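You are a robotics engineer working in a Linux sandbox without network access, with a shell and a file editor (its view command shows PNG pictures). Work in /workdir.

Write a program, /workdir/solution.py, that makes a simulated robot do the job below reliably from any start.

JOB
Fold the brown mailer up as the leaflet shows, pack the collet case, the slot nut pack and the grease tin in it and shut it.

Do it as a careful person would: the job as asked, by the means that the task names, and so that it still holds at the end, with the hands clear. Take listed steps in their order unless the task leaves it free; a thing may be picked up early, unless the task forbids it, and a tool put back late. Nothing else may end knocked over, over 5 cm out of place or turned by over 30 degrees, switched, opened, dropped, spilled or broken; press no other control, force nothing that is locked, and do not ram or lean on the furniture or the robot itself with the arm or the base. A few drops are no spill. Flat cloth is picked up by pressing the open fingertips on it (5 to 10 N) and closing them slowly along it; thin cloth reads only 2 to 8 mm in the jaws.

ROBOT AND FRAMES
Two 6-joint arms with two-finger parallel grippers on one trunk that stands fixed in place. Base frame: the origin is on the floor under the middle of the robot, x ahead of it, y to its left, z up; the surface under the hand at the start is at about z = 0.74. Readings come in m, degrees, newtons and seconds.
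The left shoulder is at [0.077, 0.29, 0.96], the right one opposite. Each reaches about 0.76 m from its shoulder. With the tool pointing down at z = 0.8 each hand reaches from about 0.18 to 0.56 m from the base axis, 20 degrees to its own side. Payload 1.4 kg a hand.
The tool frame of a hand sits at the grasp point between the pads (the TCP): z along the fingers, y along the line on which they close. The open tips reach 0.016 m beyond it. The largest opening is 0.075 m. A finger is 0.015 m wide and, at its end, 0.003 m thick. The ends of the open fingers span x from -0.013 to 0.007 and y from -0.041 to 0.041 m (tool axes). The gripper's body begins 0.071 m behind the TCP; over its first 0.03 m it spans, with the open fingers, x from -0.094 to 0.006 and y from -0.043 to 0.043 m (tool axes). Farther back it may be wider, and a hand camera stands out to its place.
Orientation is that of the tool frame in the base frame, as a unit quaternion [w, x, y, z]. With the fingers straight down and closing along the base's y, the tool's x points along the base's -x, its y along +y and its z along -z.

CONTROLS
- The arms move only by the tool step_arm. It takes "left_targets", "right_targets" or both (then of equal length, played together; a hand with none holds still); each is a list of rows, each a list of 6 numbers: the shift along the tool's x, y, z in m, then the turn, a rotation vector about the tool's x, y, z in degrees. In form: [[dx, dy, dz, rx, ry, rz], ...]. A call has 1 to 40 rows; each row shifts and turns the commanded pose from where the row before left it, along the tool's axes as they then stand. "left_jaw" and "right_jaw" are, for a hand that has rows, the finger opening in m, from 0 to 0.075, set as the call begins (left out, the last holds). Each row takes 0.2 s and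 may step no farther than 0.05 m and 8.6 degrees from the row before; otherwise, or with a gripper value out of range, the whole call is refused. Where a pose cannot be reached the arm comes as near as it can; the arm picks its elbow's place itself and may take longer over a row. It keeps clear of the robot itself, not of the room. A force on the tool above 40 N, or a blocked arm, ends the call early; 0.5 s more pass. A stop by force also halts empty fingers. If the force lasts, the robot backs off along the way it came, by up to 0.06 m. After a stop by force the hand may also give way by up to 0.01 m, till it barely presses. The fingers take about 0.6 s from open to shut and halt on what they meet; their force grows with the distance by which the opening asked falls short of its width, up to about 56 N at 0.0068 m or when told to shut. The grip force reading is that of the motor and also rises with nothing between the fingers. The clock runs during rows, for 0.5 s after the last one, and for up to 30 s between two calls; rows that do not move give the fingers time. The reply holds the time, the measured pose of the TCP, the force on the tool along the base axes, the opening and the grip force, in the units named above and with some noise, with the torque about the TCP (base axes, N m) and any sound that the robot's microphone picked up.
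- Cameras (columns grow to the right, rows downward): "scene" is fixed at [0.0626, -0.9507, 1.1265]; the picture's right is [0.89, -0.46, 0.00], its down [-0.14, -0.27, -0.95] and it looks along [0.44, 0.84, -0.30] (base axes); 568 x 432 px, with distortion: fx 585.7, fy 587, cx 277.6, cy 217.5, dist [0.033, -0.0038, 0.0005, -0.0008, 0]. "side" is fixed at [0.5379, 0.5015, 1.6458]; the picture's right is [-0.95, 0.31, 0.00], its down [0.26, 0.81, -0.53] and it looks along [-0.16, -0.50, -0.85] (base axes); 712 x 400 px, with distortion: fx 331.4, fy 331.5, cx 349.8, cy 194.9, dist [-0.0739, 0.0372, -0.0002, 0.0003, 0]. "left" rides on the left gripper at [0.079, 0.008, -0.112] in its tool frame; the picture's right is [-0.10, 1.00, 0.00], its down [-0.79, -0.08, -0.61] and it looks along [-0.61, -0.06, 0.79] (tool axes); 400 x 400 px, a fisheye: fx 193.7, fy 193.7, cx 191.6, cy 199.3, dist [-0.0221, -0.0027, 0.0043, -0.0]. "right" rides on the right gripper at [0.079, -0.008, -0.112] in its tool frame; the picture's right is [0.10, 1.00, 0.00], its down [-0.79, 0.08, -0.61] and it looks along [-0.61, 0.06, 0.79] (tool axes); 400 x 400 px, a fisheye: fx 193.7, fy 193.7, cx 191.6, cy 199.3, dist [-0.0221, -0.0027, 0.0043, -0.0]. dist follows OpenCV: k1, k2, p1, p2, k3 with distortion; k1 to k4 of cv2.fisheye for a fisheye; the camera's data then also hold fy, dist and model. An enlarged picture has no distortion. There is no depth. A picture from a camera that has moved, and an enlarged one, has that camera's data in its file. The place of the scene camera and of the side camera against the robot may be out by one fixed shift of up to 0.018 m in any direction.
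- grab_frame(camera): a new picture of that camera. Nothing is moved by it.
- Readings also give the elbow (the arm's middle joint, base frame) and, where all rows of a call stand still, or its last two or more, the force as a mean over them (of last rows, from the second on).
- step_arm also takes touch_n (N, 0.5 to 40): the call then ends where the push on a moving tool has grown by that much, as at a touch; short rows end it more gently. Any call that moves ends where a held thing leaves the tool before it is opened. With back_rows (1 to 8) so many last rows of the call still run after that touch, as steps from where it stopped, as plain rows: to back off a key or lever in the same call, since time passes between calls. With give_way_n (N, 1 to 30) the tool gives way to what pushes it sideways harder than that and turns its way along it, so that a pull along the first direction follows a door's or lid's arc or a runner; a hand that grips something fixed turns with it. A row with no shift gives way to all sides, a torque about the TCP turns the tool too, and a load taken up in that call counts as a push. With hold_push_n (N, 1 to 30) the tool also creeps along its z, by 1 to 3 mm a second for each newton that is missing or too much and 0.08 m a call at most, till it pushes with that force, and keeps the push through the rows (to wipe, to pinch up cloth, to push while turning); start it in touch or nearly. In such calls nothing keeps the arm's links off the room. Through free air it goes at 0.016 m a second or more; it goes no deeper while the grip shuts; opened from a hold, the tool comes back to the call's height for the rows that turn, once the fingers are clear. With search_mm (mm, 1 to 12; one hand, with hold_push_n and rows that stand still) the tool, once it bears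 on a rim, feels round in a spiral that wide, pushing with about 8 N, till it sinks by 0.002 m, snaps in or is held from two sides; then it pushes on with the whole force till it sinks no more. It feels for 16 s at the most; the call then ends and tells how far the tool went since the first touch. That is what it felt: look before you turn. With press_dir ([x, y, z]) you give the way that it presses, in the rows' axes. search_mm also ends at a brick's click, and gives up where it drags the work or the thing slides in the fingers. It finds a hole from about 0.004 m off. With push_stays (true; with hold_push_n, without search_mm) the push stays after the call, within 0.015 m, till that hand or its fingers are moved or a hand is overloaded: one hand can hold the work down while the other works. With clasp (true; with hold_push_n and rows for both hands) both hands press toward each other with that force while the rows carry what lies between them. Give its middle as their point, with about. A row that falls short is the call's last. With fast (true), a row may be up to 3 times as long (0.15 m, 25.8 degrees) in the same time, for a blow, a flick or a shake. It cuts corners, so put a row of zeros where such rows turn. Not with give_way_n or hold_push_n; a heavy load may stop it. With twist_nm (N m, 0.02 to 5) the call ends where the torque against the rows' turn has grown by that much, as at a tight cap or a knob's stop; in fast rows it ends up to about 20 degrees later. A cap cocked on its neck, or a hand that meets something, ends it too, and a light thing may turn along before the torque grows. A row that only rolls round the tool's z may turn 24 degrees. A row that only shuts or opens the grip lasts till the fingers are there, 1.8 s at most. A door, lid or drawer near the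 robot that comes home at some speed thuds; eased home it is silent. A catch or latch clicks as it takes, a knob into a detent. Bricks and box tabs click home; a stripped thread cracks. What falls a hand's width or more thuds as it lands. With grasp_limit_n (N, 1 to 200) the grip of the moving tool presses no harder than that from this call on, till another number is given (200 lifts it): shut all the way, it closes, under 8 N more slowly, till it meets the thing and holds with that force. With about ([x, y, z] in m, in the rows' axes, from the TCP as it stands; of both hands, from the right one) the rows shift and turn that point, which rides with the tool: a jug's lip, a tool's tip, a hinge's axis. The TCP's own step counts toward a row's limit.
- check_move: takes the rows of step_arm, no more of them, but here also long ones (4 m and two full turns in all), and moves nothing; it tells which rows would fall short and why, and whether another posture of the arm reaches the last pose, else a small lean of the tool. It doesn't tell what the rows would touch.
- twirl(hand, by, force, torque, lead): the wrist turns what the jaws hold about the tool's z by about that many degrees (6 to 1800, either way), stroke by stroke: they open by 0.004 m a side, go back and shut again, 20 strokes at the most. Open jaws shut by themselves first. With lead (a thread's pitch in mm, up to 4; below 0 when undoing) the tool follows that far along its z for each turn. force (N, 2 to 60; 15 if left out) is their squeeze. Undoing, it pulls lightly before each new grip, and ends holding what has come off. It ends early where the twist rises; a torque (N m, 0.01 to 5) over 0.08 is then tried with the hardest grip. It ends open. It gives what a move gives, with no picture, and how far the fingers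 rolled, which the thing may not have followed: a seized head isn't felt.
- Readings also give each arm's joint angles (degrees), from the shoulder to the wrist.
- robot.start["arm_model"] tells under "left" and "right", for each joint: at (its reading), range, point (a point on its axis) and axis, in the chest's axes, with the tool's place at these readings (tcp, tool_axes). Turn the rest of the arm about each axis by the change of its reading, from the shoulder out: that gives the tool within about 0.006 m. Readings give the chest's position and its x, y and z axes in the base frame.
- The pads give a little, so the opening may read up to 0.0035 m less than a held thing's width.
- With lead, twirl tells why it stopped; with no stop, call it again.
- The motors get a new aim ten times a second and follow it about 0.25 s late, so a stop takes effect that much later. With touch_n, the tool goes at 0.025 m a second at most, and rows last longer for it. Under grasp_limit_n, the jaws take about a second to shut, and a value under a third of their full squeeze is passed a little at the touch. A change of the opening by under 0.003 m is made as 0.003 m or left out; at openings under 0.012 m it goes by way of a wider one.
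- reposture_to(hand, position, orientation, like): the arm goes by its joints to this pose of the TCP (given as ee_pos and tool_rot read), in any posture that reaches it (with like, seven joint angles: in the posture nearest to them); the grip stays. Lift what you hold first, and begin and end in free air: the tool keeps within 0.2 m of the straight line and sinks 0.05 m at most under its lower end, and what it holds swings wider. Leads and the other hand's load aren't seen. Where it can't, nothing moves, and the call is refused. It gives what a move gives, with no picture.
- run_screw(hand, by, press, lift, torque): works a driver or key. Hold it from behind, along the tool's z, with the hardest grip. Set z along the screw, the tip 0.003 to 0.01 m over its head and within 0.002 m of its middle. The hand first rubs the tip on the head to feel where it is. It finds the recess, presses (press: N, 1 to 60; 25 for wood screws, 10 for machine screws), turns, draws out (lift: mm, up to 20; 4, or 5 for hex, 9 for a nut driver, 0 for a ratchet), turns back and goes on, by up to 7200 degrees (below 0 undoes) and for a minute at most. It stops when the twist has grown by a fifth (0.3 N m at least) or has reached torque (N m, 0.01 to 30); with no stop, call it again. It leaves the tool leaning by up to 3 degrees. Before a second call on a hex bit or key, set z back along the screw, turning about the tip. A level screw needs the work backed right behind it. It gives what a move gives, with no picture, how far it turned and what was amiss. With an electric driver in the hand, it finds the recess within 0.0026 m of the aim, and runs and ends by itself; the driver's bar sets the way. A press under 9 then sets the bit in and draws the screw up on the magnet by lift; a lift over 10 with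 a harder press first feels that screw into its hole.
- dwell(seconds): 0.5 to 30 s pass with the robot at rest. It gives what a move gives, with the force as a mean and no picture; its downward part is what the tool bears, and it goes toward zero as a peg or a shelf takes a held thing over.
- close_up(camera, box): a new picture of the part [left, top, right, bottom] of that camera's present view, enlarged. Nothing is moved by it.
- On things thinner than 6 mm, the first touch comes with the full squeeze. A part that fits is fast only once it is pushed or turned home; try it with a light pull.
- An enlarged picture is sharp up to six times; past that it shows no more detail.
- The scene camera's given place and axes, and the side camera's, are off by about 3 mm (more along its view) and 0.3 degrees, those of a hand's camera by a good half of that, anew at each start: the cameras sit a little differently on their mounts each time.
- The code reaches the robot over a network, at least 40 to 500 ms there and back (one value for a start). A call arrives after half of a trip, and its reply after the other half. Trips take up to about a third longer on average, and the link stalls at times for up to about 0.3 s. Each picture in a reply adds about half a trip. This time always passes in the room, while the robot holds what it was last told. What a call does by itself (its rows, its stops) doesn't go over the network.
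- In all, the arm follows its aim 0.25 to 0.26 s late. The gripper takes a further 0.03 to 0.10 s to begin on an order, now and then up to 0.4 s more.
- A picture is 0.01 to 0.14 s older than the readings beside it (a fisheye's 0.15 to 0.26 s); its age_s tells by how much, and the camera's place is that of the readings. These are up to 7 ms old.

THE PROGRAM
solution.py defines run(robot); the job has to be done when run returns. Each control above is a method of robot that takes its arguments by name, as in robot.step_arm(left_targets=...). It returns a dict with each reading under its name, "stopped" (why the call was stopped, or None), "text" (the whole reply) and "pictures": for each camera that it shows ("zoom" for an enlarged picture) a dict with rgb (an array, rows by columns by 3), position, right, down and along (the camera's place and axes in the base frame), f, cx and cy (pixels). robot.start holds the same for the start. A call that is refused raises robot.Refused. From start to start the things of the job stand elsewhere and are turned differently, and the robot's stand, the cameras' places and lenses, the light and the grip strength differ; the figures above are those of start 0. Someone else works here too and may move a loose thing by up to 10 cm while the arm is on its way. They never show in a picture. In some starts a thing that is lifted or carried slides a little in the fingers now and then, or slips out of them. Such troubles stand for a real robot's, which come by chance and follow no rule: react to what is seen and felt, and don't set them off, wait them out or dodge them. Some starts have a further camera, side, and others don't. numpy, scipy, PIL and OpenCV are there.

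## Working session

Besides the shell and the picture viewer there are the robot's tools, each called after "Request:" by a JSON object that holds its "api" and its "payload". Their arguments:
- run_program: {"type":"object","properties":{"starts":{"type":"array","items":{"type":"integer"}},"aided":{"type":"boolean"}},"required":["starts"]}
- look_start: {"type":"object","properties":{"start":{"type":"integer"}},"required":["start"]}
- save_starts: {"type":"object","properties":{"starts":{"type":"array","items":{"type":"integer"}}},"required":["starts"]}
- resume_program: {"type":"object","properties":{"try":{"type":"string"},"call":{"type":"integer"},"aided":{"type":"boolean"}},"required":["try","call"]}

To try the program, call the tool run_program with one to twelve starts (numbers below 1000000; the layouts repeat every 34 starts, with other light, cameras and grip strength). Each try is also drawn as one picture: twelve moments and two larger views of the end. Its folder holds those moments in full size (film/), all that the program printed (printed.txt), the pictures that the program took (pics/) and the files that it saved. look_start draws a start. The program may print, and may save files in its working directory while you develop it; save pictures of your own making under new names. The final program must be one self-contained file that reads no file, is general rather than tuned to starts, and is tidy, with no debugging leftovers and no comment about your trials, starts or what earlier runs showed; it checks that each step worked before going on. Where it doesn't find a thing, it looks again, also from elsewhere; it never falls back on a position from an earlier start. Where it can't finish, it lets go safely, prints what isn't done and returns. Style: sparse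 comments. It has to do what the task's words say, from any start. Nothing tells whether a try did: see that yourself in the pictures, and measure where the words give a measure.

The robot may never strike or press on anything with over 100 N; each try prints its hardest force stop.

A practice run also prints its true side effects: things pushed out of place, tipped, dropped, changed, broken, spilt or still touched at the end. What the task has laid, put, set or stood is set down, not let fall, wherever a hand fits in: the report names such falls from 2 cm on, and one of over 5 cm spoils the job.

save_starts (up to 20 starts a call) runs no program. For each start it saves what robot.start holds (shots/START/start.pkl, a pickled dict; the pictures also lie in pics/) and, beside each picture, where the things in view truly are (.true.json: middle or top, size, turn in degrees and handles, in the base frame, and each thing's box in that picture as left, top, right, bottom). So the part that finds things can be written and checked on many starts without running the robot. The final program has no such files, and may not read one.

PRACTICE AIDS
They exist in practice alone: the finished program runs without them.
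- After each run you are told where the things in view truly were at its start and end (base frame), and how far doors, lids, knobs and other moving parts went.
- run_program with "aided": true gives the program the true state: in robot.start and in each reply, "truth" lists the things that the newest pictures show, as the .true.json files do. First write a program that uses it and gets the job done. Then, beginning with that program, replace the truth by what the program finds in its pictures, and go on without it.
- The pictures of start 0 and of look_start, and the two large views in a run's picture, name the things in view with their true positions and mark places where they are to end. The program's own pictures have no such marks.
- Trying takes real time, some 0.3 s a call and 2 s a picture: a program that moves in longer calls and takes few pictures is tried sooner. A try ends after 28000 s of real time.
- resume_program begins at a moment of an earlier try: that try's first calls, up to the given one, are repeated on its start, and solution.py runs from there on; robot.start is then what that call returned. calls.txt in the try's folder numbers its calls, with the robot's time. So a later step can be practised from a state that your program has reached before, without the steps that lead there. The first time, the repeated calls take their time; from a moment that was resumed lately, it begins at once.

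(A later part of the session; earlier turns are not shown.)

```bash
cd /workdir && cat src/a_geom.py src/b_model.py src/c_robot.py
```

```text
"""Fold the roll-end mailer, pack the three things in it and shut it.

Lengths are in mm and angles in degrees; world z is 0 on the table top.
"""
import re
from contextlib import suppress

import cv2
import numpy as np
from scipy.ndimage import map_coordinates
from scipy.optimize import least_squares
from scipy.spatial.transform import Rotation

A = np.array
TABLE = A([0, 0, 740.])
UP = A([0, 0, 1.])


class Trouble(Exception):
    """A move or a step has gone wrong."""


# ---------------------------------------------------------------- geometry
def sin(a):
    return np.sin(np.radians(a))


def cos(a):
    return np.cos(np.radians(a))


def unit(v):
    return A(v, float) / np.linalg.norm(v)


def wrap(a):
    return (a + 180) % 360 - 180


def rot(v):
    return cv2.Rodrigues(np.radians(A(v, float)))[0]


def rotvec(R):
    return np.degrees(Rotation.from_matrix(R).as_rotvec())


def Rx(a):
    return rot([a, 0, 0])


def Ry(a):
    return rot([0, a, 0])


def Rz(a):
    return rot([0, 0, a])


def aim(z, x):
    """Tool orientation with the fingers along z and the camera toward x."""
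    z = unit(z)
    x = unit(x - z * np.dot(x, z))
    return np.c_[x, np.cross(z, x), z]


# ---------------------------------------------------------------- arm kinematics
LEFT, RIGHT = 1, -1
DOWN = np.diag([-1., 1, -1])
FLANGE = A([[0, 0, 1.], [0, 1, 0], [-1, 0, 0]])
WRIST = A([44, 0, 166.5])
LOW = A([-148, -88, 2, -88, 2, -118.])
HIGH = A([173, 118, 175, 88, 178, 118.])
STIFFNESS = A([80, 80, 80, 10, 10, 10.]) * 1000 * np.pi / 180


def forward(side, q):
    """Tool place and orientation, and a point and the axis of each joint."""
    p = A([60, 300 * side, 220.])
    points, axes = [p], [-side * UP]
    R = Rz(-side * q[0])
    for link, bend in (((20, 0, 0), q[1]), ((0, 0, 264), q[2] - 90), ((245, 0, 60), q[3])):
        p = p + R @ link
        points.append(p)
        axes.append(R[:, 1])
        R = R @ Ry(bend)
    p = p + R[:, 0] * 74
    axes.append(side * R[:, 2])
    R = R @ Rz(side * (q[4] - 90))
    axes.append(-side * R[:, 0])
    R = R @ Rx(-side * q[5]) @ FLANGE
    return p + R @ WRIST, R, A(points + [p, p]), A(axes)


def inverse(side, p, R):
    """Joint angles for a tool pose; out of reach, the third is below its range."""
    w = p - R @ WRIST - [60, 300 * side, 220]
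    turn = np.degrees(np.arctan2(w[1], w[0]))
    M = Rz(-turn) @ R @ FLANGE.T
    pitch = np.arctan2(-M[2, 0], M[0, 0])
    r, z = np.hypot(w[0], w[1]) - 20 - 74 * np.cos(pitch), w[2] + 74 * np.sin(pitch)
    upper, lower = 264, np.hypot(245, 60)
    c = (r * r + z * z - upper ** 2 - lower ** 2) / (2 * upper * lower)
    elbow = np.arccos(np.clip(c, -1, 1))
    q2 = np.arctan2(r, z) - np.arctan2(lower * np.sin(elbow), upper + lower * np.cos(elbow))
    q3 = elbow + np.arctan2(60, 245)
    q = np.degrees([0, q2, q3, pitch - q2 - q3 + np.pi / 2, np.pi / 2 + side * np.arcsin(np.clip(M[1, 0], -1, 1)),
                    -side * np.arctan2(-M[1, 2], M[1, 1])])
    q[0] = -side * turn
    if c > 1:
        q[2] = -100 * (c - 1)
    return q


def leeway(q):
    """Degrees left to the nearest joint limit or to the stretched arm."""
    return min((q - LOW).min(), (HIGH - q).min(), q[2] - 24)


def hull(side, q, jaw):
    """Centres and radii of spheres that cover the fingers, the gripper, its camera and the wrist."""
    p, R, points, axes = forward(side, q)
    half = A([(0, jaw / 2, 10, 8), (-18, jaw / 2 + 4, -8, 10), (-45, jaw / 2 + 5, -26, 12), (-82, 34, -62, 22), (-10, 32, -70, 18)])
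    hand = np.vstack([half, half * (1, -1, 1, 1), (81, 8 * side, -122, 26), (-44, 0, -125, 36)])
    wrist = points[4], points[4] + side * axes[4] * 80, points[3], (2 * points[3] + points[2]) / 3
    return np.vstack([p + hand[:, :3] @ R.T, wrist]), np.r_[hand[:, 3], 42, 38, 48, 36]


def lean(toward, tilt, camera):
    """Fingers down, the wrist tilted toward one compass angle and the camera turned toward another."""
    return rot(tilt * A([-sin(toward), cos(toward), 0])) @ Rz(camera + 180) @ DOWN


def askew(outward, tilt, camera, dip):
    """Jaws along a compass direction and tilted that way, then dipped toward the camera."""
    return rot(dip * A([-sin(camera), cos(camera), 0])) @ lean(outward, tilt, camera)


def fingertip(R, way, jaw):
    """Lower corner of the pad of that finger which lies toward `way`."""
    return A([6, np.sign(R[:, 1] @ way) * jaw / 2, 16])


# ---------------------------------------------------------------- the mailer
# Its frame: u along the length, v toward the lid, z up. L is the end with u < 0.
def _mirror(outline):
    return [(-u, v) for u, v in outline[::-1]]


def _both(outline):
    return outline + _mirror(outline)


def _panels():
    ear = [(90, 57), (136.5, 57), (140, 60.5), (140, 88.5), (115.5, 102.6), (90, 105)]
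    wing = [(82, 108.5), (95, 111), (104, 118), (114, 131), (125.8, 154), (125.8, 189), (82, 204.5)]
    panels = {
        'base': (None, (0, 0), (0, 1), _both([(93.2, -54), (93.2, 54)])),
        'front': ('base', (0, -54), (0, -1), _both([(90, -106.6), (90, -54)])),
        'back': ('base', (0, 54), (0, 1), _both([(90, 54), (90, 107.1)])),
        'lid': ('back', (0, 107.1), (0, 1), _both([(82, 107.1), (82, 211.7)])),
        'tuck': ('lid', (0, 211.7), (0, 1), _both([(77.3, 211.7), (77.3, 240), (74, 248), (68, 254.5), (56, 257.3)]))}
    for end, s in (('L', -1), ('R', 1)):
        for name, parent, crease, outline in (
                ('front ear', 'front', 90, [(u, -v) for u, v in ear[::-1]]),
                ('back ear', 'back', 90, ear),
                ('wing', 'lid', 82, wing),
                ('outer', 'base', 93.2, [(93.2, -55.3), (146.3, -55.3), (146.3, 55.3), (93.2, 55.3)]),
                ('top', 'outer' + end, 146.3, [(146.3, -52), (153.1, -51.6), (153.1, 51.6), (146.3, 52)]),
                ('inner', 'top' + end, 153.1, [(153.1, -51.6), (204.2, -48.3), (204.2, 48.3), (153.1, 51.6)])):
            panels[name + end] = parent, (crease * s, 0), (s, 0), outline if s > 0 else _mirror(outline)
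    return panels


# name: parent, point on the crease, way from the crease to the free edge, outline
PANELS = _panels()
NAMES = list(PANELS)
CREASES = NAMES[1:]
HALF = 1.5


def panel_frames(angles):
    """Rotation and shift that take each panel's flat (u, v, 0) into the mailer's frame."""
    frames = {'base': (np.eye(3), UP * HALF)}
    for name in CREASES:
        parent, (u, v), (du, dv), _ = PANELS[name]
        R, t = frames[parent]
        turn, p = rot(A([dv, -du, 0]) * angles.get(name, 0.)), A([u, v, 0.])
        frames[name] = R @ turn, t + R @ (p - turn @ p)
    return frames


# ---------------------------------------------------------------- the arms
BACKLASH = A([.16, .04, 0, .03, .08, .03])
SAG = A([0, .04, .085, .34, .3, 0]) * 9.8e-3
BENCH = A([380, 0, 0.])
TIP = A([0, 0, 16.])
NO_FORCE = np.zeros(3)


def true_pose(side, q, way, fix):
    """Where the tool is at joint readings q; fix holds the offsets of the joints and of the base."""
    p, R, points, axes = forward(side, q)
    weight = np.zeros(6)
    for centre, kg, last in (((points[1] + points[2]) / 2, 1.5, 2), ((points[2] + points[3]) / 2, 1., 3),
                             (points[4], .8, 4), (p - R @ [30, 0, 90], .6, 6)):
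        lever = centre - points[:last]
        weight[:last] += kg * (axes[:last, 1] * lever[:, 0] - axes[:last, 0] * lever[:, 1])
    p, R = forward(side, q + fix[:6] + SAG * weight - BACKLASH * way)[:2]
    tilt = rot(fix[9:12])
    return BENCH + tilt @ (p - BENCH) + fix[6:9], tilt @ R


class Arm:
    """One arm: its calibration, its joint friction and the pose last commanded."""

    def __init__(self, name, side, reading):
        self.name, self.side = name, side
        self.fix = np.zeros(18)
        self.lag = {1: A([.22, .55, .55, .3, .55, .43]), -1: A([.22, 1.05, .3, .65, .38, .5])}
        self.way = np.zeros(6)
        self.read(reading)
        (p, R), picture = self.shown, reading['pictures'][name]
        self.mount = R.T @ (A(picture['position']) * 1000 - TABLE - p), R.T @ np.c_[picture['right'], picture['down'], picture['along']]
        self.jaw, self.adrift, self.gentle = self.width, False, False
        self.reset()

    def read(self, reading):
        w, x, y, z = reading[self.name + '_tool_rot']
        self.shown = A(reading[self.name + '_ee_pos']) * 1000 - TABLE, Rotation.from_quat([x, y, z, w]).as_matrix()
        self.q = inverse(self.side, *self.shown)
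        self.width, self.squeeze = reading[self.name + '_width'] * 1000, reading[self.name + '_gripper_force']
        self.force = A(reading.get(self.name + '_mean force', reading[self.name + '_wrist_force']))

    def reset(self):
        self.sent, self.goal, self.trim = self.shown, self.q, np.zeros(6)
        self.push = NO_FORCE

    def pose(self, q=None):
        return true_pose(self.side, self.q if q is None else q, self.way, self.fix)

    def point(self, at=TIP):
        p, R = self.pose()
        return p + R @ at

    def solve(self, p, R):
        """Joint readings at which the tool truly has this pose."""
        pa, Ra = p, R
        for _ in range(3):
            q = inverse(self.side, pa, Ra)
            pt, Rt = self.pose(q)
            pa, Ra = pa + p - pt, R @ Rt.T @ Ra
        return inverse(self.side, pa, Ra)

    def row(self, q, at=TIP, push=NO_FORCE):
        """Command that brings the joints to q against their friction, while the tool point pushes."""
        step = q - self.goal
        turned = (abs(step) > .06) & (np.sign(step) != self.way)
        self.way = np.where(turned, np.sign(step), self.way)
        self.trim = np.where(turned, 0, self.trim)
        self.goal, self.push = q, push
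        p, R, points, axes = forward(self.side, q)
        load = np.cross(axes, p + R @ at - points) @ push / STIFFNESS
        lead = np.where(self.way > 0, self.lag[1], self.lag[-1]) * self.way
        return forward(self.side, np.clip(q + load + lead + self.trim, LOW - 1, HIGH + 1))[:2]

    def learn_lag(self):
        """After a move through free air, see how far each joint trails its command."""
        behind = (inverse(self.side, *self.sent) - self.q) * self.way
        for way, lag in self.lag.items():
            lag += np.where(self.way == way, np.clip(behind - lag, -.6, .6) * .25, 0)


class Pose:
    """The tool point `at` (tool axes) at `place` with orientation R, pushing with `push` newtons."""

    def __init__(self, place, R, at=TIP, push=NO_FORCE):
        self.place, self.R, self.at, self.push = A(place, float), R, A(at, float), A(push, float)

    def tool(self):
        return self.place - self.R @ self.at, self.R


class Rig:
    """Both arms, moved along true world poses."""

    def __init__(self, robot):
        self.robot = robot
        self.left, self.right = Arm('left', LEFT, robot.start), Arm('right', RIGHT, robot.start)
        self.arms = self.left, self.right
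        self.reading = robot.start
        self.clicks = 0

    def call(self, control, **arguments):
        reply = getattr(self.robot, control)(**arguments)
        if 'left_ee_pos' in reply:
            self.reading = reply
            self.clicks += sum(line.count('click') for line in reply['text'].split('\n') if 'heard' in line)
            for arm in self.arms:
                arm.read(reply)
        return reply

    def send(self, poses, jaws=None, squeeze=None):
        """Play lists of commanded poses, one list for each arm; `squeeze` limits the grip until the jaws are next set."""
        poses, options = {arm: list(seq) for arm, seq in poses.items()}, {}
        count = max(map(len, poses.values()))
        rows, path = {arm: [] for arm in poses}, {arm: [arm.sent] for arm in poses}
        for i in range(count):
            steps = {arm: (path[arm][-1], seq[min(i, len(seq) - 1)]) for arm, seq in poses.items()}
            n = max(1 + int(max(np.linalg.norm(p - p0) / 48, np.linalg.norm(rotvec(R0.T @ R)) / 8.3))
                    for (p0, R0), (p, R) in steps.values())
            for arm, ((p0, R0), (p, R)) in steps.items():
                turn = rotvec(R0.T @ R) / n
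                for k in range(1, n + 1):
                    rows[arm].append(np.r_[path[arm][-1][1].T @ (p - p0) / n / 1000, turn].tolist())
                    path[arm].append((p0 + (p - p0) * k / n, R0 @ rot(turn * k)))
        for arm, jaw in (jaws or {}).items():
            arm.jaw = float(np.clip(jaw, 0, 75))
            options[arm.name + '_jaw'] = arm.jaw / 1000
            if arm.gentle or squeeze:
                options['grasp_limit_n'], arm.gentle = squeeze or 200, bool(squeeze)
        for first in range(0, max(map(len, rows.values())), 40):
            targets = {arm.name + '_targets': seq[first:first + 40] for arm, seq in rows.items()}
            reply = self.call('step_arm', **targets, **options)
            short = re.search(r'out of reach.*?row (\d+)', reply['text'])
            if reply['stopped'] or short:
                for arm in self.arms if reply['stopped'] else poses:
                    arm.reset()
                    arm.adrift = True
                    if not reply['stopped']:
                        arm.sent = path[arm][first + int(short[1]) - 1]
                raise Trouble(reply['stopped'] or 'a pose is out of reach')
        for arm in poses:
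            arm.sent = path[arm][-1]
        for arm in poses:
            if np.linalg.norm(arm.pose(arm.goal)[0] - arm.pose()[0]) > 25 + 6 * np.linalg.norm(arm.push):
                arm.adrift = True
                if np.linalg.norm(arm.force) < 3:
                    arm.reset()
                raise Trouble(f'the {arm.name} hand is not where it was sent')

    def lines(self, paths, speed=100, jaws=None, rest=1, squeeze=None):
        """Straight lines through each arm's waypoints, in step, at `speed` mm a second."""
        rows = {arm: [] for arm in paths}
        last = {arm: (*arm.pose(arm.goal), arm.push) for arm in paths}
        for goals in zip(*paths.values()):
            legs, n = {}, 1
            for arm, goal in zip(paths, goals):
                p0, R0, push0 = last[arm]
                start, turn = p0 + R0 @ goal.at, rotvec(R0.T @ goal.R)
                legs[arm], last[arm] = (goal, start, R0, turn, push0), (*goal.tool(), goal.push)
                n = max(n, 1 + int(max(np.linalg.norm(goal.place - start) / (speed * .2),
                                       np.linalg.norm(turn) / min(6, 2 + speed / 25),
                                       np.linalg.norm(goal.push - push0) / (.8 + .25 * np.linalg.norm(push0)))))
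            for arm, (goal, start, R0, turn, push0) in legs.items():
                for s in np.arange(1, n + 1) / n:
                    R = R0 @ rot(turn * s)
                    q = arm.solve(start + (goal.place - start) * s - R @ goal.at, R)
                    if min((q - LOW).min(), (HIGH - q).min()) < -4:
                        raise Trouble(f'the {arm.name} arm cannot reach')
                    rows[arm].append(arm.row(q, goal.at, push0 + (goal.push - push0) * s))
        self.send({arm: seq + seq[-1:] * rest for arm, seq in rows.items()}, jaws, squeeze)

    def move(self, arm, *waypoints, jaw=None, **options):
        self.lines({arm: waypoints}, jaws=None if jaw is None else {arm: jaw}, **options)

    def swing(self, goals, jaws=None, rest=1):
        """Joint-wise move through free air to one pose for each arm."""
        def rows(arm):
            q0, (p, R) = arm.goal, goals[arm].tool()
            q1 = arm.solve(p, R)
            n = 1 + int(max(abs(q1 - q0).max() / 7, np.linalg.norm(p - arm.pose(q0)[0]) / 35))
            way = [arm.row(q0 + (q1 - q0) * s) for s in np.arange(1, n + 1) / n]
            return way + way[-1:] * rest

        self.send({arm: rows(arm) for arm in goals}, jaws)
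        for arm in goals:
            if arm.adrift and np.linalg.norm(arm.force) < 15:
                self.resync(arm)
                self.send({arm: rows(arm)})

    def resync(self, arm):
        """After a stop the robot's command is only roughly known: set it outright, in free air."""
        p, R = arm.shown
        x, y, z, w = Rotation.from_matrix(R).as_quat()
        with suppress(self.robot.Refused):
            reply = self.call('reposture_to', hand=arm.name, position=((p + TABLE + UP * 8) / 1000).tolist(),
                              orientation=[w, x, y, z], like=np.insert(arm.q, 2, 0).tolist())
            arm.reset()
            if not reply['stopped']:
                arm.sent, arm.adrift = (p + UP * 8, R), False

    def settle(self, arm, within=1.):
        """Take out what joint friction has left of the error, in free air."""
        for _ in range(3):
            goal = arm.goal
            error = goal - arm.q
            if np.linalg.norm(arm.pose(goal)[0] - arm.pose()[0]) < within or abs(error).max() > 3:
                return
            short = np.sign(error) == arm.way
            arm.trim = arm.trim + np.where(short, error, 0)
            arm.goal = np.where(short | (abs(error) < .12), goal, arm.q)
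            self.send({arm: [arm.row(goal)] * 2})

    def grip(self, arm, jaw, rows=4):
        self.send({arm: [arm.sent] * rows}, {arm: jaw})

    def wait(self, seconds):
        self.call('dwell', seconds=seconds)
```

```bash
cd /workdir && cat src/d_vision.py
```

```text
# ---------------------------------------------------------------- seeing
def climb(score, x, steps, halvings=4):
    """Pattern search for the highest score."""
    x = A(x, float)
    best = score(x)
    for moves in np.diag(A(steps, float))[np.flatnonzero(steps)] * .5 ** np.arange(halvings)[:, None, None]:
        for _ in range(8):
            before = best
            for move in (*moves, *-moves):
                value = score(x + move)
                if value > best:
                    x, best = x + move, value
            if best == before:
                break
    return x, best


def trace(outline, spacing):
    """Points along a closed outline, each with its outward normal."""
    points = []
    for a, b in zip(A(outline, float), np.roll(outline, -1, 0)):
        n = 1 + int(np.linalg.norm(b - a) / spacing)
        points += [(*(a + (b - a) * k / n), *unit((b - a)[::-1] * (1, -1)), k > 0) for k in range(n)]
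    return A(points)


class View:
    """A hand camera's picture: its true pose, and its pixels sorted by colour."""

    def __init__(self, arm, picture):
        self.arm, self.q, self.way, self.lens = arm, arm.q, arm.way, picture
        self.eye, self.axes = self.pose(arm.fix)
        rgb = picture['rgb'].astype('f4')
        self.warmth = rgb[..., 0] - rgb[..., 1]
        r, g, b = np.log(cv2.GaussianBlur(rgb, (0, 0), .7) + 8).transpose(2, 0, 1)
        red, blue, light = r - g, b - g, g - 4.5
        mat = (red < -.36) & (blue < -.03) & (g > 3.6)
        if mat.sum() > 2000:
            red, blue, light = red - np.median(red[mat]) - .52, blue - np.median(blue[mat]) - .23, g - np.median(g[mat])
        self.mat = (red < -.33) & (blue < -.05) & (light > -1.1)
        self.green = (red < -.13) & (blue < -.07) & (light > -1.1)
        self.card = (red > .05) & (red < .42) & (blue < -.13) & (light > -.9)
        self.colours = {'red': (red > .5) & (light > -1.3), 'blue': (blue > .13) & (red < -.1),
                        'white': (abs(red) < .13) & (abs(blue + .03) < .12) & (light > .22)}
        self.mailer = self.card.astype('f4') - self.green

    def pose(self, fix):
        p, R = true_pose(self.arm.side, self.q, self.way, fix)
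        return p + R @ (self.arm.mount[0] + fix[12:15]), R @ rot(fix[15:]) @ self.arm.mount[1]

    def pixels(self, points, nudge=np.zeros(6)):
        """Columns and rows at which world points appear, with the camera shifted and turned by `nudge`."""
        p = (points - self.eye - nudge[:3]) @ (rot(nudge[3:]) @ self.axes)
        r = np.hypot(p[..., 0], p[..., 1]) + 1e-9
        t, k = np.minimum(np.arctan2(r, p[..., 2]), 1.3), self.lens['dist']
        scale = t * np.polyval([*k[::-1], 1], t * t) / r
        return p[..., :2] * scale[..., None] * (self.lens['f'], self.lens['fy']) + (self.lens['cx'], self.lens['cy'])

    def sample(self, image, pixels):
        return map_coordinates(image.astype('f4'), (pixels[..., 1], pixels[..., 0]), order=1)

    def stencil(self, polygons):
        mask = np.zeros(self.card.shape, 'u1')
        for polygon in polygons:
            cv2.fillPoly(mask, [(polygon * 16).astype('i4')], 1, shift=4)
        return mask

    def overlap(self, image, polygons):
        return image[self.stencil(polygons) > 0].sum()


RIMS = [trace(PANELS[name][3], 7) for name in NAMES]
OWNER = np.repeat(np.arange(len(NAMES)), [len(rim) for rim in RIMS])
CUTS = np.cumsum([len(rim) for rim in RIMS])[:-1]
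RIM = np.vstack(RIMS)
# Corners, the thumb notch and the tabs give no clean edge.
CLEAN = (RIM[:, 4] > 0) & ~((abs(RIM[:, 0]) < 14) & (RIM[:, 1] < -100)) & ~((abs(RIM[:, 0]) > 203) & (abs(abs(RIM[:, 1]) - 27.5) < 14))
FACES = A([np.c_[RIM[:, :2] - RIM[:, 2:4] * inset, np.full(len(RIM), z)] for inset, z in ((0, HALF), (0, -HALF), (3, 0))])


def rims(state):
    """Points round every panel (both faces, and a little inside) for x, y, yaw and the crease angles."""
    turns, shifts = map(A, zip(*panel_frames(dict(zip(CREASES, state[3:]))).values()))
    return (np.einsum('nij,knj->kni', turns[OWNER], FACES) + shifts[OWNER]) @ Rz(state[2]).T + (*state[:2], 0)


def panels(pixels):
    return np.split(pixels[0], CUTS) + np.split(pixels[1], CUTS)


def find_edges(view, pixels, reach):
    """Rim points on the silhouette, their normals, and how far out along these the card meets green."""
    along = np.roll(pixels[0], -1, 0) - pixels[0]
    normal = along[:, ::-1] * (1, -1) / (np.linalg.norm(along, axis=1)[:, None] + 1e-9)
    depth = (pixels * normal).sum(2)
    normal *= np.where(depth[0] + depth[1] > 2 * depth[2], 1, -1)[:, None]
    face = (pixels[:2] * normal).sum(2).argmax(0)
    point = pixels[face, np.arange(len(face))]
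    stencil = view.stencil(panels(pixels))
    index = np.flatnonzero(CLEAN & (view.sample(stencil, point + 2.5 * normal) + view.sample(stencil, point + 5 * normal) < .1))
    offsets = np.arange(-reach - 2.5, reach + 2.6, .5)
    line = point[index, None] + normal[index, None] * offsets[:, None]
    warmth, card, green = (view.sample(image, line) for image in (view.warmth, view.card, view.green))
    drop = (warmth[:, 3:-7] - warmth[:, 7:-3]) * (card[:, :-10] > .5) * (green[:, 10:] > .5)
    row, at = np.arange(len(index)), drop[:, 1:-1].argmax(1) + 1
    before, peak, after = (drop[row, at + k] for k in (-1, 0, 1))
    found = peak > 7
    offset = offsets[5 + at] + .25 * np.clip((before - after) / np.minimum(before - 2 * peak + after, -1e-6), -1, 1)
    return (face[index[found]], index[found]), normal[index[found]], offset[found]


def fit_edges(views, draw, x, prior, spread, reaches=(8, 5, 3, 2, 2)):
    """Bend the parameters x, of which draw() gives the rim pixels in each view, to the edges seen."""
    x, free = A(x, float), np.flatnonzero(spread)
    stiff = 1 / A(spread, float)[free] ** 2
    for reach in reaches:
        pixels, moved = draw(x), [draw(x + step) for step in np.eye(len(x))[free] * .1]
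        slopes, offsets = [], []
        for k, view in enumerate(views):
            pick, normal, offset = find_edges(view, pixels[k], reach)
            slopes.append(A([((m[k][pick] - pixels[k][pick]) * normal).sum(1) / .1 for m in moved]).T)
            offsets.append(offset)
        J, offset, step = np.vstack(slopes), np.concatenate(offsets), np.zeros(len(free))
        for _ in range(8):
            weight = (4 / reach) ** 2 / (1 + ((offset - J @ step) / (reach / 5)) ** 2)
            information = (J.T * weight) @ J + np.diag(stiff)
            step = np.linalg.solve(information, (J.T * weight) @ offset + stiff * (prior - x)[free])
        x[free] += step
    return x, information, int((abs(offset - J @ step) < .7).sum())


def misfit(views, pixels):
    """Share of the drawn mailer that shows green."""
    drawn = [cv2.erode(view.stencil(panels(p)), np.ones((4, 4))) > 0 for view, p in zip(views, pixels)]
    green, card = (sum(image[mask].sum() for image, mask in zip(images, drawn))
                   for images in ([v.green for v in views], [v.card for v in views]))
    return green / (green + card + 1)


def fit_mailer(views, guess, spread, before):
    """The mailer's state that best explains the views, and the share of it that they contradict."""
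    def draw(state):
        points = rims(state)
        return [view.pixels(points) for view in views]

    def score(state):
        fit = sum(view.overlap(view.mailer, panels(pixels)) for view, pixels in zip(views, draw(state)))
        return fit - 8 * (((state - guess) / np.maximum(spread, 1)) ** 2).sum()

    steps = np.where(spread >= 4, spread, 0)
    state = climb(score, guess, steps * (np.arange(len(guess)) < 3), 2)[0]
    # A crease that was worked may have stayed as it was, or got only part of the way.
    guess = guess.copy()
    for k in np.flatnonzero((abs(guess - before) > 25) & (steps > 0)):
        angles, scores = np.linspace(guess[k], before[k], 5), []
        for angle in angles:
            guess[k] = state[k] = angle
            scores.append(score(state) - 100 * bool(scores))
        guess[k] = state[k] = angles[np.argmax(scores)]
    state = fit_edges(views, draw, climb(score, state, steps, 3)[0], guess, spread)[0]
    return state, misfit(views, draw(state))


def fit_camera(view, points):
    """Shift and turn that bring a view into line with the flat mailer, and their information matrix."""
    def draw(nudge):
        return [view.pixels(points, nudge)]

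    nudge = climb(lambda x: view.overlap(view.mailer, panels(draw(x)[0])), np.zeros(6), (0, 0, 12, 3, 3, 3), 3)[0]
    nudge, information, count = fit_edges([view], draw, nudge, np.zeros(6), (25, 25, 25, 6, 6, 6), (14, 10, 6, 4, 3, 2, 2))
    return nudge, information, count > 50 and misfit([view], draw(nudge)) < .04


def calibrate(views, state):
    """Find each arm's offsets, and the flat mailer's place, from views of it; returns the views that agree."""
    points, sights, arms = rims(state), [], list(dict.fromkeys(view.arm for view in views))
    for view in views:
        nudge, information, good = fit_camera(view, points)
        if good:
            scatter = np.linalg.inv(information) + np.diag([.5] * 3 + [.08] * 3) ** 2
            sights.append((view, view.eye + nudge[:3], rot(nudge[3:]) @ view.axes, np.linalg.inv(np.linalg.cholesky(scatter))))
    spread = np.r_[[60, 60, 15], np.tile([1.5] * 5 + [3, 4, 4, 8] + [1] * 3 + [2] * 3 + [.25] * 3, len(arms))]
    middle = A([*state[:2], 0])

    def errors(x):
        fixes, turn, out = dict(zip(arms, x[3:].reshape(-1, 18))), Rz(x[2]), []
        for view, eye, axes, weight in sights:
            p, R = view.pose(fixes[view.arm])
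            error = weight @ np.r_[turn.T @ (p - middle - (*x[:2], 0)) + middle - eye, rotvec(turn.T @ R @ axes.T)]
            out.append(error / (1 + error @ error / 30) ** .25)
        return np.concatenate([*out, x / spread])

    fit = least_squares(errors, np.r_[np.zeros(3), np.concatenate([arm.fix for arm in arms])], x_scale=spread, max_nfev=20)
    for arm, fix in zip(arms, fit.x[3:].reshape(-1, 18)):
        arm.fix = fix
    for view in views:
        view.eye, view.axes = view.pose(view.arm.fix)
    state[:3] += fit.x[:3]
    return [sight[0] for sight, error in zip(sights, fit.fun[:6 * len(sights)].reshape(-1, 6)) if error @ error < 40]


CELL = 5
GRID = np.stack(np.meshgrid(np.arange(0, 950., CELL), np.arange(-950, 750., CELL), [0.], indexing='ij'), -1)[:, :, 0]


def cells(points):
    return np.rint((points - GRID[0, 0])[..., :2] / CELL).astype('i4')


def plan_view(views, images, height=0):
    """The sum of one image of each view, as seen from above at that height."""
    return sum(view.sample(image, view.pixels(GRID + UP * height)) for view, image in zip(views, images))


def find_flat_mailer(views):
    seen = np.pad(plan_view(views, [view.card * 1. - view.mat for view in views]), 55).astype('f4')
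    best = -np.inf, None
    for yaw in range(0, 360, 6):
        state = np.r_[0, 0, yaw, np.zeros(len(CREASES))]
        shape = np.zeros((111, 111), 'f4')
        for outline in np.split(rims(state)[0], CUTS):
            cv2.fillPoly(shape, [(outline[:, 1::-1] / CELL + 55.5).astype('i4')], 1)
        shape -= .5 * (cv2.dilate(shape, np.ones((9, 9))) - shape)
        match = cv2.matchTemplate(seen, shape, cv2.TM_CCORR)
        if match.max() > best[0]:
            state[:2] = GRID.reshape(-1, 3)[match.argmax(), :2]
            best = match.max(), state
    return best[1]


class Bench:
    """The table's edges, the wall behind it, and the leaflet that leans back on its stand."""
    SHEET = A([(193 * up, y, 265 * up) for up in np.linspace(0, 1, 33) for y in np.linspace(-420, 0, 42)])

    def __init__(self, views):
        mat = plan_view(views, [view.mat for view in views]) > .3 + .1 * len(views)
        x, y, _ = GRID[cv2.morphologyEx(mat.astype('u1'), cv2.MORPH_OPEN, np.ones((5, 5))) > 0].T
        if len(x) < 2000:
            raise Trouble('the table is not in sight')
        self.near, self.wall = np.percentile(x, (.3, 99.7))
        self.right, self.left = np.percentile(y, (.1, 99.8))
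        paper = [view.colours['white'] + .4 * view.card - view.green for view in views]

        def score(place):
            sheet, normal, total = self.SHEET @ Rz(place[2]).T + (*place[:2], 0), Rz(place[2]) @ (-.81, 0, .59), 0
            for view, image in zip(views, paper):
                rays = sheet - view.eye
                total += view.sample(image, view.pixels(sheet)) @ (abs(rays @ normal) / (np.linalg.norm(rays, axis=1) + 30) ** 3)
            return total

        first = max(((self.wall - depth, y, 0) for depth in (280, 220) for y in range(-450, 100, 60)), key=score)
        place = climb(score, first, (24, 24, 8))[0]
        self.corner, self.axes = A([*place[:2], 0]), Rz(place[2])

    def off_leaflet(self, points):
        depth, along, z = np.moveaxis((points - self.corner) @ self.axes, -1, 0)
        outside = A([(.73 * z - depth) * .81, abs(along + 210) - 210, z - 270])
        return np.linalg.norm(np.maximum(outside, 0), axis=0) + np.minimum(outside.max(0), 0)

    def room(self, points):
        """Distance of each point from the leaflet, the wall, and the door frame past the table's left end."""
        depth, short = self.wall - points[..., 0], self.left + 45 - points[..., 1]
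        door = np.hypot(np.maximum(depth - 120, 0), np.maximum(short, 0))
        return np.minimum.reduce([self.off_leaflet(points), depth, door])

    def on_table(self, points, margin=0):
        x, y = points[..., 0], points[..., 1]
        return (x > self.near + margin) & (x < self.wall - margin) & (y < self.left - margin) & (y > self.right + margin)


class Thing:
    """One of the things to pack: its looks, where it lies, and its berth in the mailer."""

    def __init__(self, name, colour, size, berth, tilt):
        self.name, self.colour, self.size, self.berth, self.tilt = name, colour, A(size, float), berth, tilt
        self.round = size[0] == size[1]
        self.radius = size[0] / 2 if self.round else np.hypot(*size[:2]) / 2
        self.place, self.yaw = None, 0.
        outline = [(cos(a), sin(a)) for a in range(0, 360, 20)] if self.round else [(1, 1), (-1, 1), (-1, -1), (1, -1)]
        self.corners = A([(x / 2, y / 2, z) for z in (1, .66 * self.round) for x, y in outline]) * self.size

    def points(self):
        top = self.corners[:len(self.corners) // 2]
        return np.linspace(top, np.roll(top, 1, 0), 1 if self.round else 6).reshape(-1, 3) * (1, 1, .7) @ Rz(self.yaw).T + self.place

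    def outline(self, view, x, y, yaw):
        return cv2.convexHull(view.pixels(self.corners @ Rz(yaw).T + (x, y, 0)).astype('f4'))[:, 0]

    def search(self, views, allowed):
        """Roughly where its colour shows as a patch of its own size, if anywhere."""
        def share(image, width):
            return cv2.blur(image, (width // CELL, width // CELL))

        def seen(images):
            return plan_view(views, images, self.size[2])

        bright = seen([view.green | view.card | np.any(list(view.colours.values()), 0) for view in views]) + .3
        own, blue = (seen([view.colours[colour] for view in views]) / bright for colour in (self.colour, 'blue'))
        score = share(own, 45) - share(own, 105) - (self.colour != 'blue') * 3 * share(blue, 55)
        score[~allowed] = 0
        self.place = GRID.reshape(-1, 3)[score.argmax()] if score.max() > .07 else None

    def refine(self, views):
        """Fit its outline; False if it is not where it was thought to be."""
        images = [np.any(list(view.colours.values()), 0) + 1. * view.colours[self.colour] - 2 * (view.mat | view.card) for view in views]

        def score(x):
            return sum(view.overlap(image, [self.outline(view, *x)]) for view, image in zip(views, images))

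        turns = (0,) if self.round else (0, 45, 90, 135)
        x, best = max((climb(score, (*self.place[:2], self.yaw + turn), (8, 8, 0 if self.round else 16), 5) for turn in turns), key=lambda fit: fit[1])
        masks = [view.stencil([self.outline(view, *x)]) > 0 for view in views]
        own, other = (sum(image[mask].sum() for image, mask in zip(images, masks))
                      for images in ([v.colours[self.colour] for v in views], [v.mat | v.card for v in views]))
        if own < 20 or own < 1.5 * other:
            return False
        self.place, self.yaw = A([*x[:2], 0]), x[2]
        return True
```

```bash
cd /workdir && cat src/e_job.py src/h_pack.py src/i_close.py src/j_main.py
```

```text
# ---------------------------------------------------------------- the job: where things are, and looking at them
# Poses near the mailer are written for the left hand in the mailer's frame and mirrored for the right.
CORNER = A([6, 0, 16.])
ALONG = A([1, 0, 0.])
MIDDLE = A([0, 45, 0.])
END = {LEFT: 'L', RIGHT: 'R'}
SIGHTS = ((180, 30, -90, 380), (-90, 25, -90, 360), (225, 45, 300, 340), (170, 55, 250, 330), (180, 50, 180, 330),
          (150, 40, 170, 330), (200, 12, 200, 290), (-90, 35, 180, 340), (-20, 20, -90, 280), (200, 25, 320, 300))


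def flat(x, y, yaw):
    return np.r_[x, y, yaw, np.zeros(len(CREASES))]


class Job:
    def __init__(self, robot):
        self.rig = Rig(robot)
        self.arms = self.left, self.right = self.rig.arms
        self.views = [View(arm, robot.start['pictures'][arm.name]) for arm in self.arms]
        self.things = [Thing('collet case', 'blue', (64, 42, 20), (49, -3), -10), Thing('slot nut pack', 'white', (56, 38, 22), (-51, -5), 10),
                       Thing('grease tin', 'red', (44, 44, 19), (-2, -12), 0)]
        self.bench, self.stations, self.slips = None, (), []
        self.locate(flat(380, 0, -90))

    def locate(self, state):
        self.state, self.centre, self.axes = np.r_[state[:2], wrap(state[2]), state[3:]], A([*state[:2], 0]), Rz(state[2])
        self.angles = dict(zip(CREASES, state[3:]))
        points = rims(state)[0]
        self.raised = points[points[:, 2] > 10]

    def other(self, arm):
        return self.right if arm is self.left else self.left

    def at(self, arm, place, R, at=TIP, push=NO_FORCE):
        axes, hand = self.axes * [arm.side, 1, 1], A([1, arm.side, 1])
        return Pose(self.centre + axes @ place, axes @ R * hand, at * hand, axes @ push)

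    def local(self, arm, at=TIP):
        return (arm.point(at * A([1, arm.side, 1])) - self.centre) @ self.axes * [arm.side, 1, 1]

    def on_panel(self, arm, name, angles, place, R, at=TIP, push=NO_FORCE, upright=False):
        """A pose given in the flat frame of a panel; an upright hand does not turn with the panel."""
        turn, shift = panel_frames(angles)[name]
        return self.at(arm, turn @ place + shift, R if upright else turn @ R, at, turn @ push)

    def shift(self, arm, *steps, **options):
        """Let off any push, then move the hand on by these steps without turning it."""
        p, R = arm.pose(arm.goal)
        places = p + R @ TIP + np.cumsum([(0, 0, 0), *steps], 0) * [arm.side, 1, 1] @ self.axes.T
        if arm.push.any():
            with suppress(Trouble):
                self.rig.move(arm, Pose(places[0], R), rest=0)
        self.rig.move(arm, *(Pose(place, R) for place in places[1:]), **options)

    def room(self, arm, q, jaw=75, floor=-20, things=()):
        """Least distance of the hand from the room, the robot's mounting plate, raised panels and things."""
        centres, radii = hull(arm.side, q, jaw)
        x, _, z = centres.T
        plate = np.hypot(np.maximum(x - 150, 0), np.maximum(abs(z - 130) - 35, 0))
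        gap = np.minimum.reduce([self.bench.room(centres), np.r_[plate[:-4], 4 * [999]], z - floor])
        for points in (self.raised, *(thing.points() for thing in things)):
            if len(points):
                gap = np.minimum(gap, np.linalg.norm(centres[:, None] - points, axis=2).min(1))
        return (gap - radii).min()

    def ease(self, arm, pose, **more):
        """How freely the arm takes a pose: its room in mm, or twice its leeway in degrees if that is less."""
        q = inverse(arm.side, *pose.tool())
        q = q - arm.fix[:6]
        return 2 * leeway(q) if leeway(q) < 0 else min(2 * leeway(q), self.room(arm, q + arm.fix[:6], **more))

    def rest(self, arm):
        return Pose((300, 330 * arm.side, 205), lean(180, 0, 180))

    def travel(self, goals, jaws=None, rest=1):
        """Swing through free air, by way of a higher pose or the rest pose where the direct way is not free."""
        def lack(arm, *poses):
            joints = [arm.goal + arm.fix[:6], *(inverse(arm.side, *pose.tool()) for pose in poses)]
            rooms = [self.room(arm, q, floor=25) for a, b in zip(joints, joints[1:]) for q in np.linspace(a, b, 9)]
            return max(0, min(rooms[0] - 3, rooms[-1] - 3, 20) - min(rooms), *(-leeway(q) - 4 for q in joints[1:-1]))

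        for arm, goal in goals.items():
            p, R = arm.pose(arm.goal)
            up, over, home = Pose(p + UP * 50, R, np.zeros(3)), Pose(goal.place + UP * 50, goal.R, goal.at), self.rest(arm)
            ways = (), (up,), (over,), (up, over), (home,), (up, home), (home, over), (up, home, over)
            way = next((way for way in ways if not lack(arm, *way, goal)), None)
            for pose in min(ways, key=lambda way: lack(arm, *way, goal)) if way is None else way:
                self.rig.swing({arm: pose})
        self.rig.swing(goals, jaws, rest)

    def look(self, arm):
        return View(arm, self.rig.call('grab_frame', camera=arm.name)['pictures'][arm.name])

    def sight(self, arm, target, toward, tilt, camera, distance):
        """A pose from which the hand's camera sees the target above its fingers."""
        R = Rz(-90) * [arm.side, 1, 1] @ lean(toward, tilt, camera) * [1, arm.side, 1]
        return Pose(target, R, arm.mount[0] + A([-.39, 0, .92]) * distance)

    def tour(self, arm):
        """Views of the flat mailer from as many postures of one arm as the room allows."""
        target, views = np.clip(self.centre + self.axes @ MIDDLE, (330, -50, 0), (430, 120, 0)), []
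        for sight in SIGHTS:
            poses = (self.sight(arm, target + step, *sight) for step in ((0, 0, 0), (-40, 0, 0), (40, 0, 0), (0, 60, 0), (-40, 60, 0), (-80, 30, 0)))
            pose = next((pose for pose in poses if self.ease(arm, pose, floor=40) > 18 and self.clear_of_leaflet(arm, pose)), None)
            if pose:
                with suppress(Trouble):
                    self.travel({arm: pose}, rest=2)
                    arm.learn_lag()
                    views.append(self.look(arm))
        self.travel({arm: self.rest(arm)})
        return views

    def look_from_both_sides(self, nearer=0):
        middle, poses = np.clip(self.centre + self.axes @ MIDDLE, (370, -60, 0), (450, 140, 0)), {}
        for arm in self.arms:
            R = askew(90 * arm.side, 30, 180, 8)
            choice = [Pose(middle + (x - nearer, arm.side * 205, 190), R) for x in (25, 0, -25, -50, -75, -100)]
            poses[arm] = max(choice, key=lambda pose: min(self.ease(arm, pose), 20))
        self.travel(poses, {arm: 75 for arm in poses}, rest=2)
        return [self.look(arm) for arm in poses]

    def survey(self):
        """Find the bench and the mailer, and calibrate both arms on the flat mailer."""
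        self.bench = Bench(self.views)
        for tries_left in (2, 1, 0):
            self.locate(find_flat_mailer(self.views))
            self.travel({arm: self.rest(arm) for arm in self.arms}, {arm: 75 for arm in self.arms})
            self.views += self.tour(self.left) + self.tour(self.right) + self.look_from_both_sides()
            state = self.state.copy()
            good = calibrate(self.views, state)
            tell(self, f'good {[int(view in good) for view in self.views]}')
            # The last look of the left hand agrees only if the mailer has lain still all along.
            if min(sum(view.arm is arm for view in good) for arm in self.arms) > 3 and (self.views[-2] in good or not tries_left):
                self.locate(state)
                self.bench = Bench(self.views)
                return
            for arm in self.arms:
                arm.fix = np.zeros(18)
            self.views = self.look_from_both_sides(40)
        raise Trouble('the flat mailer is not seen well enough to calibrate the arms')

    def clear_of_leaflet(self, arm, pose):
        centres, radii = hull(arm.side, inverse(arm.side, *pose.tool()), 75)
        return (self.bench.room(centres) - radii).min() > 50

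    def inspect(self, changed=None):
        """Look from both sides and fit the mailer; `changed` gives the expected angle and its spread for creases just worked."""
        before, guess, spread = self.state, self.state.copy(), np.r_[8, 8, 4, np.full(len(CREASES), 2.)]
        for name, (angle, doubt) in (changed or {}).items():
            guess[3 + CREASES.index(name)], spread[3 + CREASES.index(name)] = angle, doubt
        self.locate(guess)
        for nearer in (0, 50, 25):
            try:
                self.views = self.look_from_both_sides(nearer)
            except Trouble as trouble:
                print(f'looking at the mailer: {trouble}')
                self.back_off()
                continue
            for start, doubt in self.hunches(guess, spread):
                state, wrong = fit_mailer(self.views, start, doubt, np.r_[start[:3], before[3:]])
                tell(self, f'fit {wrong:.3f}') if wrong > .008 else 0
                if wrong < .015:
                    return self.locate(state)
        self.locate(before)
        raise Trouble('the mailer does not look as it should')

    def hunches(self, guess, spread):
        """Where to start fitting the mailer, and how freely: as expected first, then ever farther afield."""
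        yield guess, spread
        if abs(guess[3:]).max() < 30:
            yield np.r_[find_flat_mailer(self.views)[:3], guess[3:]], np.maximum(spread, 4)
        yield guess, np.r_[48, 48, 24, spread[3:]]
        yield guess, np.r_[24, 24, 12, np.where(spread[3:] > 0, np.maximum(2 * spread[3:], 12), 0)]

    def back_off(self):
        """Let go and draw both hands out of the work."""
        for arm in sorted(self.arms, key=lambda arm: np.linalg.norm(arm.push)):
            arm.goal, arm.push = arm.q, NO_FORCE
            if arm.point()[2] < 170 or self.room(arm, arm.q) < 10:
                with suppress(Trouble):
                    self.rig.send({arm: [arm.row(arm.q)] * 4}, {arm: arm.width + 16})
                place, R = arm.point(), arm.pose()[1]
                back, out = -45 * R[:, 2], A([0, 50 * arm.side, 0])
                ways = [[Pose(place + step, R), Pose(place + step + UP * 60, R)] for step in (back, back / 2 + UP * 20, out + UP * 20, out + 30 * ALONG)]
                with suppress(Trouble):
                    self.rig.move(arm, *max(ways, key=lambda way: min(self.ease(arm, way[1]), self.ease(arm, way[0]) + 20, 15)), speed=60)
            arm.adrift = True

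    def attempt(self, what, step, expected, done, tries=3, needed=True):
        """Do a step and look at the mailer, again if need be, until the step's result shows."""
        for _ in range(tries):
            if done():
                return
            try:
                step()
            except Trouble as trouble:
                print(f'{what}: {trouble}')
                self.back_off()
            self.inspect(expected)
        if needed and not done():
            raise Trouble(f'{what} failed')


# ---------------------------------------------------------------- packing
class Packer(Folder):
    def over_berth(self, thing, height, u=None, back=0, push=0):
        R = self.axes @ Ry(thing.tilt) @ askew(180, 0, -90, DIP)
        place = self.centre + self.axes @ (thing.berth[0] if u is None else u, thing.berth[1] - back, height)
        return Pose(place, R, self.grasp(thing, place, 0, DIP).at, -push * UP)

    def stow(self, thing):
        """Fetch a thing and set it down in its berth."""
        held = self.pick_up(thing, (DIP,), self.arms, 45)
        if not held:
            return self.park(thing, self.work_area, self.work_area)
        rig, arm, floor = self.rig, held[0], 3 + thing.size[1] / 2 * abs(sin(thing.tilt))
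        try:
            self.travel({arm: self.over_berth(thing, 50, -190 * arm.side, 12)})
            self.carry(arm, thing, self.over_berth(thing, 78, -160 * arm.side, 12), self.over_berth(thing, 76, back=12),
                       self.over_berth(thing, 62, back=3), self.over_berth(thing, 40), speed=70)
        except Trouble as trouble:
            print(f'carrying the {thing.name}: {trouble}')
            with suppress(Trouble):
                rig.move(arm, self.over_berth(thing, 80, -190 * arm.side, 12), speed=60)
            self.put_down(arm, thing, DIP)
            return self.find(thing, arm)
        with suppress(Trouble):
            rig.settle(arm)
            rig.move(arm, self.over_berth(thing, floor + 10), speed=50, rest=0)
            rig.move(arm, self.over_berth(thing, floor), self.over_berth(thing, floor, push=3), speed=25)
        tell(self, 'down', arm, self.over_berth(thing, 0).at * [1, arm.side, 1])
        rig.move(arm, self.over_berth(thing, floor), jaw=thing.size[1] + 6, rest=3)
        rig.move(arm, self.over_berth(thing, 40), self.over_berth(thing, 70, back=8), speed=60, rest=0)
        rig.move(arm, self.over_berth(thing, 90, -190 * arm.side, 20))
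        thing.place = None

    def pack(self):
        for thing in self.things:
            self.attempt(f'packing the {thing.name}', lambda: self.stow(thing), None, lambda: thing.place is None, 5)
            tell(self, str(where(self)))


# ---------------------------------------------------------------- shutting
class Closer(Packer):
    def both(self, pose, *stages, **options):
        return self.rig.lines({arm: [pose(arm, *stage) for stage in stages] for arm in self.rig.arms}, **options)

    def on_lid(self, arm, lid, push=0., gap=0, draw=0., along=50, u=30):
        """Fingertips on the outside of the lid."""
        return self.on_panel(arm, 'lid', {'back': 90, 'lid': lid}, (u, 107 + along, -4 - gap), lean(165, 42, 175), CORNER, A([0, draw, push]), True)

    def on_flap(self, lid, tuck, push=0., gap=0, draw=0.):
        """The left fingertips on the outside of the tuck flap, as square to it as the wrist allows."""
        R = Rx(np.clip(lid + tuck - 90, -22, 42)) @ lean(180, np.interp(tuck, (0, 50), (36, 24)), 180)
        return self.on_panel(self.left, 'tuck', {'back': 90, 'lid': lid, 'tuck': tuck}, (-35, 246, -2.5 - gap + .5 * push), R, CORNER, A([0, draw, push]), True)

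    def shim(self, arm, out=0, height=0, push=0):
        """Shut fingers laid across the top of a side wall, under the wing."""
        return self.at(arm, (-85 - out, -40, 59.5 + height), aim(Rz(15) @ Ry(22) @ ALONG, A([0, -1, 0])), TIP - UP * 9, -push * UP)

    def tuck_wings(self):
        """Each hand pinches a wing, turns it in and tips the lid, which comes to rest on the right fingers."""
        rig, (L, R), back, start = self.rig, self.rig.arms, self.angles['back'], self.angles.get('lid', 0)

        def pose(arm, lid, wing, draw=0, out=0, aside=0, skew=54):
            way = A([cos(skew), -sin(skew), 0])
            pose = self.on_panel(arm, 'wingL', {'back': back, 'lid': lid, 'wingL': wing}, (-108, 180, -aside) - unit((1, -1, 0)) * out, aim(way, A([0, -1, 0])))
            pose.push += self.axes @ Rx(lid) @ A([0, -.9, -.6]) * draw
            return pose

        def let_go(arm):
            rig.move(arm, pose(arm, 40, 87), jaw=18, rest=3)
            rig.move(arm, pose(arm, 39, 87, 0, 30, 0, 58), pose(arm, 25, 80, 0, 45, 50, 62), speed=60)

        self.travel({arm: pose(arm, start, 0, 0, 60) for arm in rig.arms}, {arm: 36 for arm in rig.arms})
        self.both(pose, (start, 0), speed=60)
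        for arm in rig.arms:
            rig.settle(arm)
        self.both(pose, (start, 0), jaws={arm: 0 for arm in rig.arms}, rest=4)
        tell(self, 'pinched', L)
        tell(self, 'pinched', R)
        self.both(pose, (start, 30), (3, 60), (6, 91, .6), speed=60)
        tell(self, 'over', L)
        self.both(pose, (14, 91, 1), (41, 91, 1), speed=40)
        tell(self, 'tipped', L)
        rig.wait(4)
        rig.lines({R: [pose(R, 41, 90, 2)], L: [pose(L, 40, 88)]}, speed=40)
        let_go(L)
        rig.swing({L: self.at(L, (-150, -10, 190), lean(172, 40, 180), CORNER)}, {L: 0})
        rig.move(L, self.on_flap(38, 0, 0, 22), self.on_flap(38, 0), speed=60, rest=0)
        rig.lines({R: [pose(R, 41, 88)], L: [self.on_flap(41, 2, 1.8)]}, speed=25)
        let_go(R)
        tell(self, 'off', L, CORNER)
        rig.swing({R: self.shim(R, 70, 40)}, {R: 0})
        rig.move(R, self.shim(R, 30, 4), speed=60)
        rig.settle(R)
        rig.move(R, self.shim(R, 0, 3), self.shim(R), self.shim(R, 0, 0, 6), speed=30)
        tell(self, 'shim', R, TIP - UP * 9)

    def tuck_flap(self):
        """Bend the flap against the shim, then hold it bent while the other hand presses the lid down."""
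        rig, (L, R) = self.rig, self.rig.arms

        def through(*steps):
            for step in steps:
                rig.move(L, self.on_flap(*step), speed=35)
                tell(self, f'{step} {np.round((self.on_flap(*step).place - self.centre) @ self.axes)}', L, CORNER)

        through((51, 2, 3), (51, 12, 6.2, 0, .8), (51, 25, 6.5, 0, .8), (51, 40, 6.5, 0, .5), (51, 70, 6.2), (51, 82, 5.7, 0, .6))
        rig.move(R, self.shim(R), self.shim(R, 5, 3), self.shim(R, 50, 10), speed=40)
        tell(self, 'unshim', L, CORNER)
        rig.swing({R: self.at(R, (-150, 40, 125), lean(165, 42, 175), CORNER)})
        rig.move(R, self.on_lid(R, 50, 0, 20), self.on_lid(R, 50), speed=60)
        for lid, tuck, press in ((52, 86, 3), (53, 100, 5), (55, 111, 6), (62, 111, 6.5), (68, 108, 6.5), (72, 105, 6.5)):
            rig.lines({L: [self.on_flap(lid, tuck, 5.5)], R: [self.on_lid(R, lid, press, 0, 1)]}, speed=30)
            tell(self, f'{lid} {tuck}', L, CORNER)
        rig.move(L, self.on_flap(72, 103), self.on_flap(66, 100, 0, 25), self.on_flap(60, 90, 0, 60), speed=40)
        tell(self, 'off', R, CORNER)
        for step in ((80, 8), (90, 12), (90, 20)):
            rig.move(R, self.on_lid(R, *step), speed=30)
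            tell(self, f'{step}', R, CORNER)
        rig.wait(8)
        rig.move(R, self.on_lid(R, 90), self.on_lid(R, 90, 0, 50), speed=30)
        tell(self, 'off')

    def shut(self):
        self.tuck_wings()
        self.tuck_flap()
        self.inspect({'lid': (90, 8), 'tuck': (90, 20), 'wingL': (90, 0), 'wingR': (90, 0)})


def run(robot):
    job = Closer(robot)
    steps = {'finding the mailer': job.survey, 'bringing it into place': job.arrange, 'raising the front wall': job.fold_front,
             'raising the back wall': job.fold_back, 'folding the ears in': job.fold_ears, 'rolling the side walls in': job.fold_sides,
             'packing the things': job.pack, 'shutting the lid': job.shut}
    try:
        for what, step in list(steps.items()):
            step()
            del steps[what]
        print('The mailer is folded, packed and shut.')
    except (Trouble, robot.Refused) as trouble:
        print(f'Stopped: {trouble}. Not done: {", ".join(steps)}.')
        with suppress(Trouble, robot.Refused):
            job.back_off()
```

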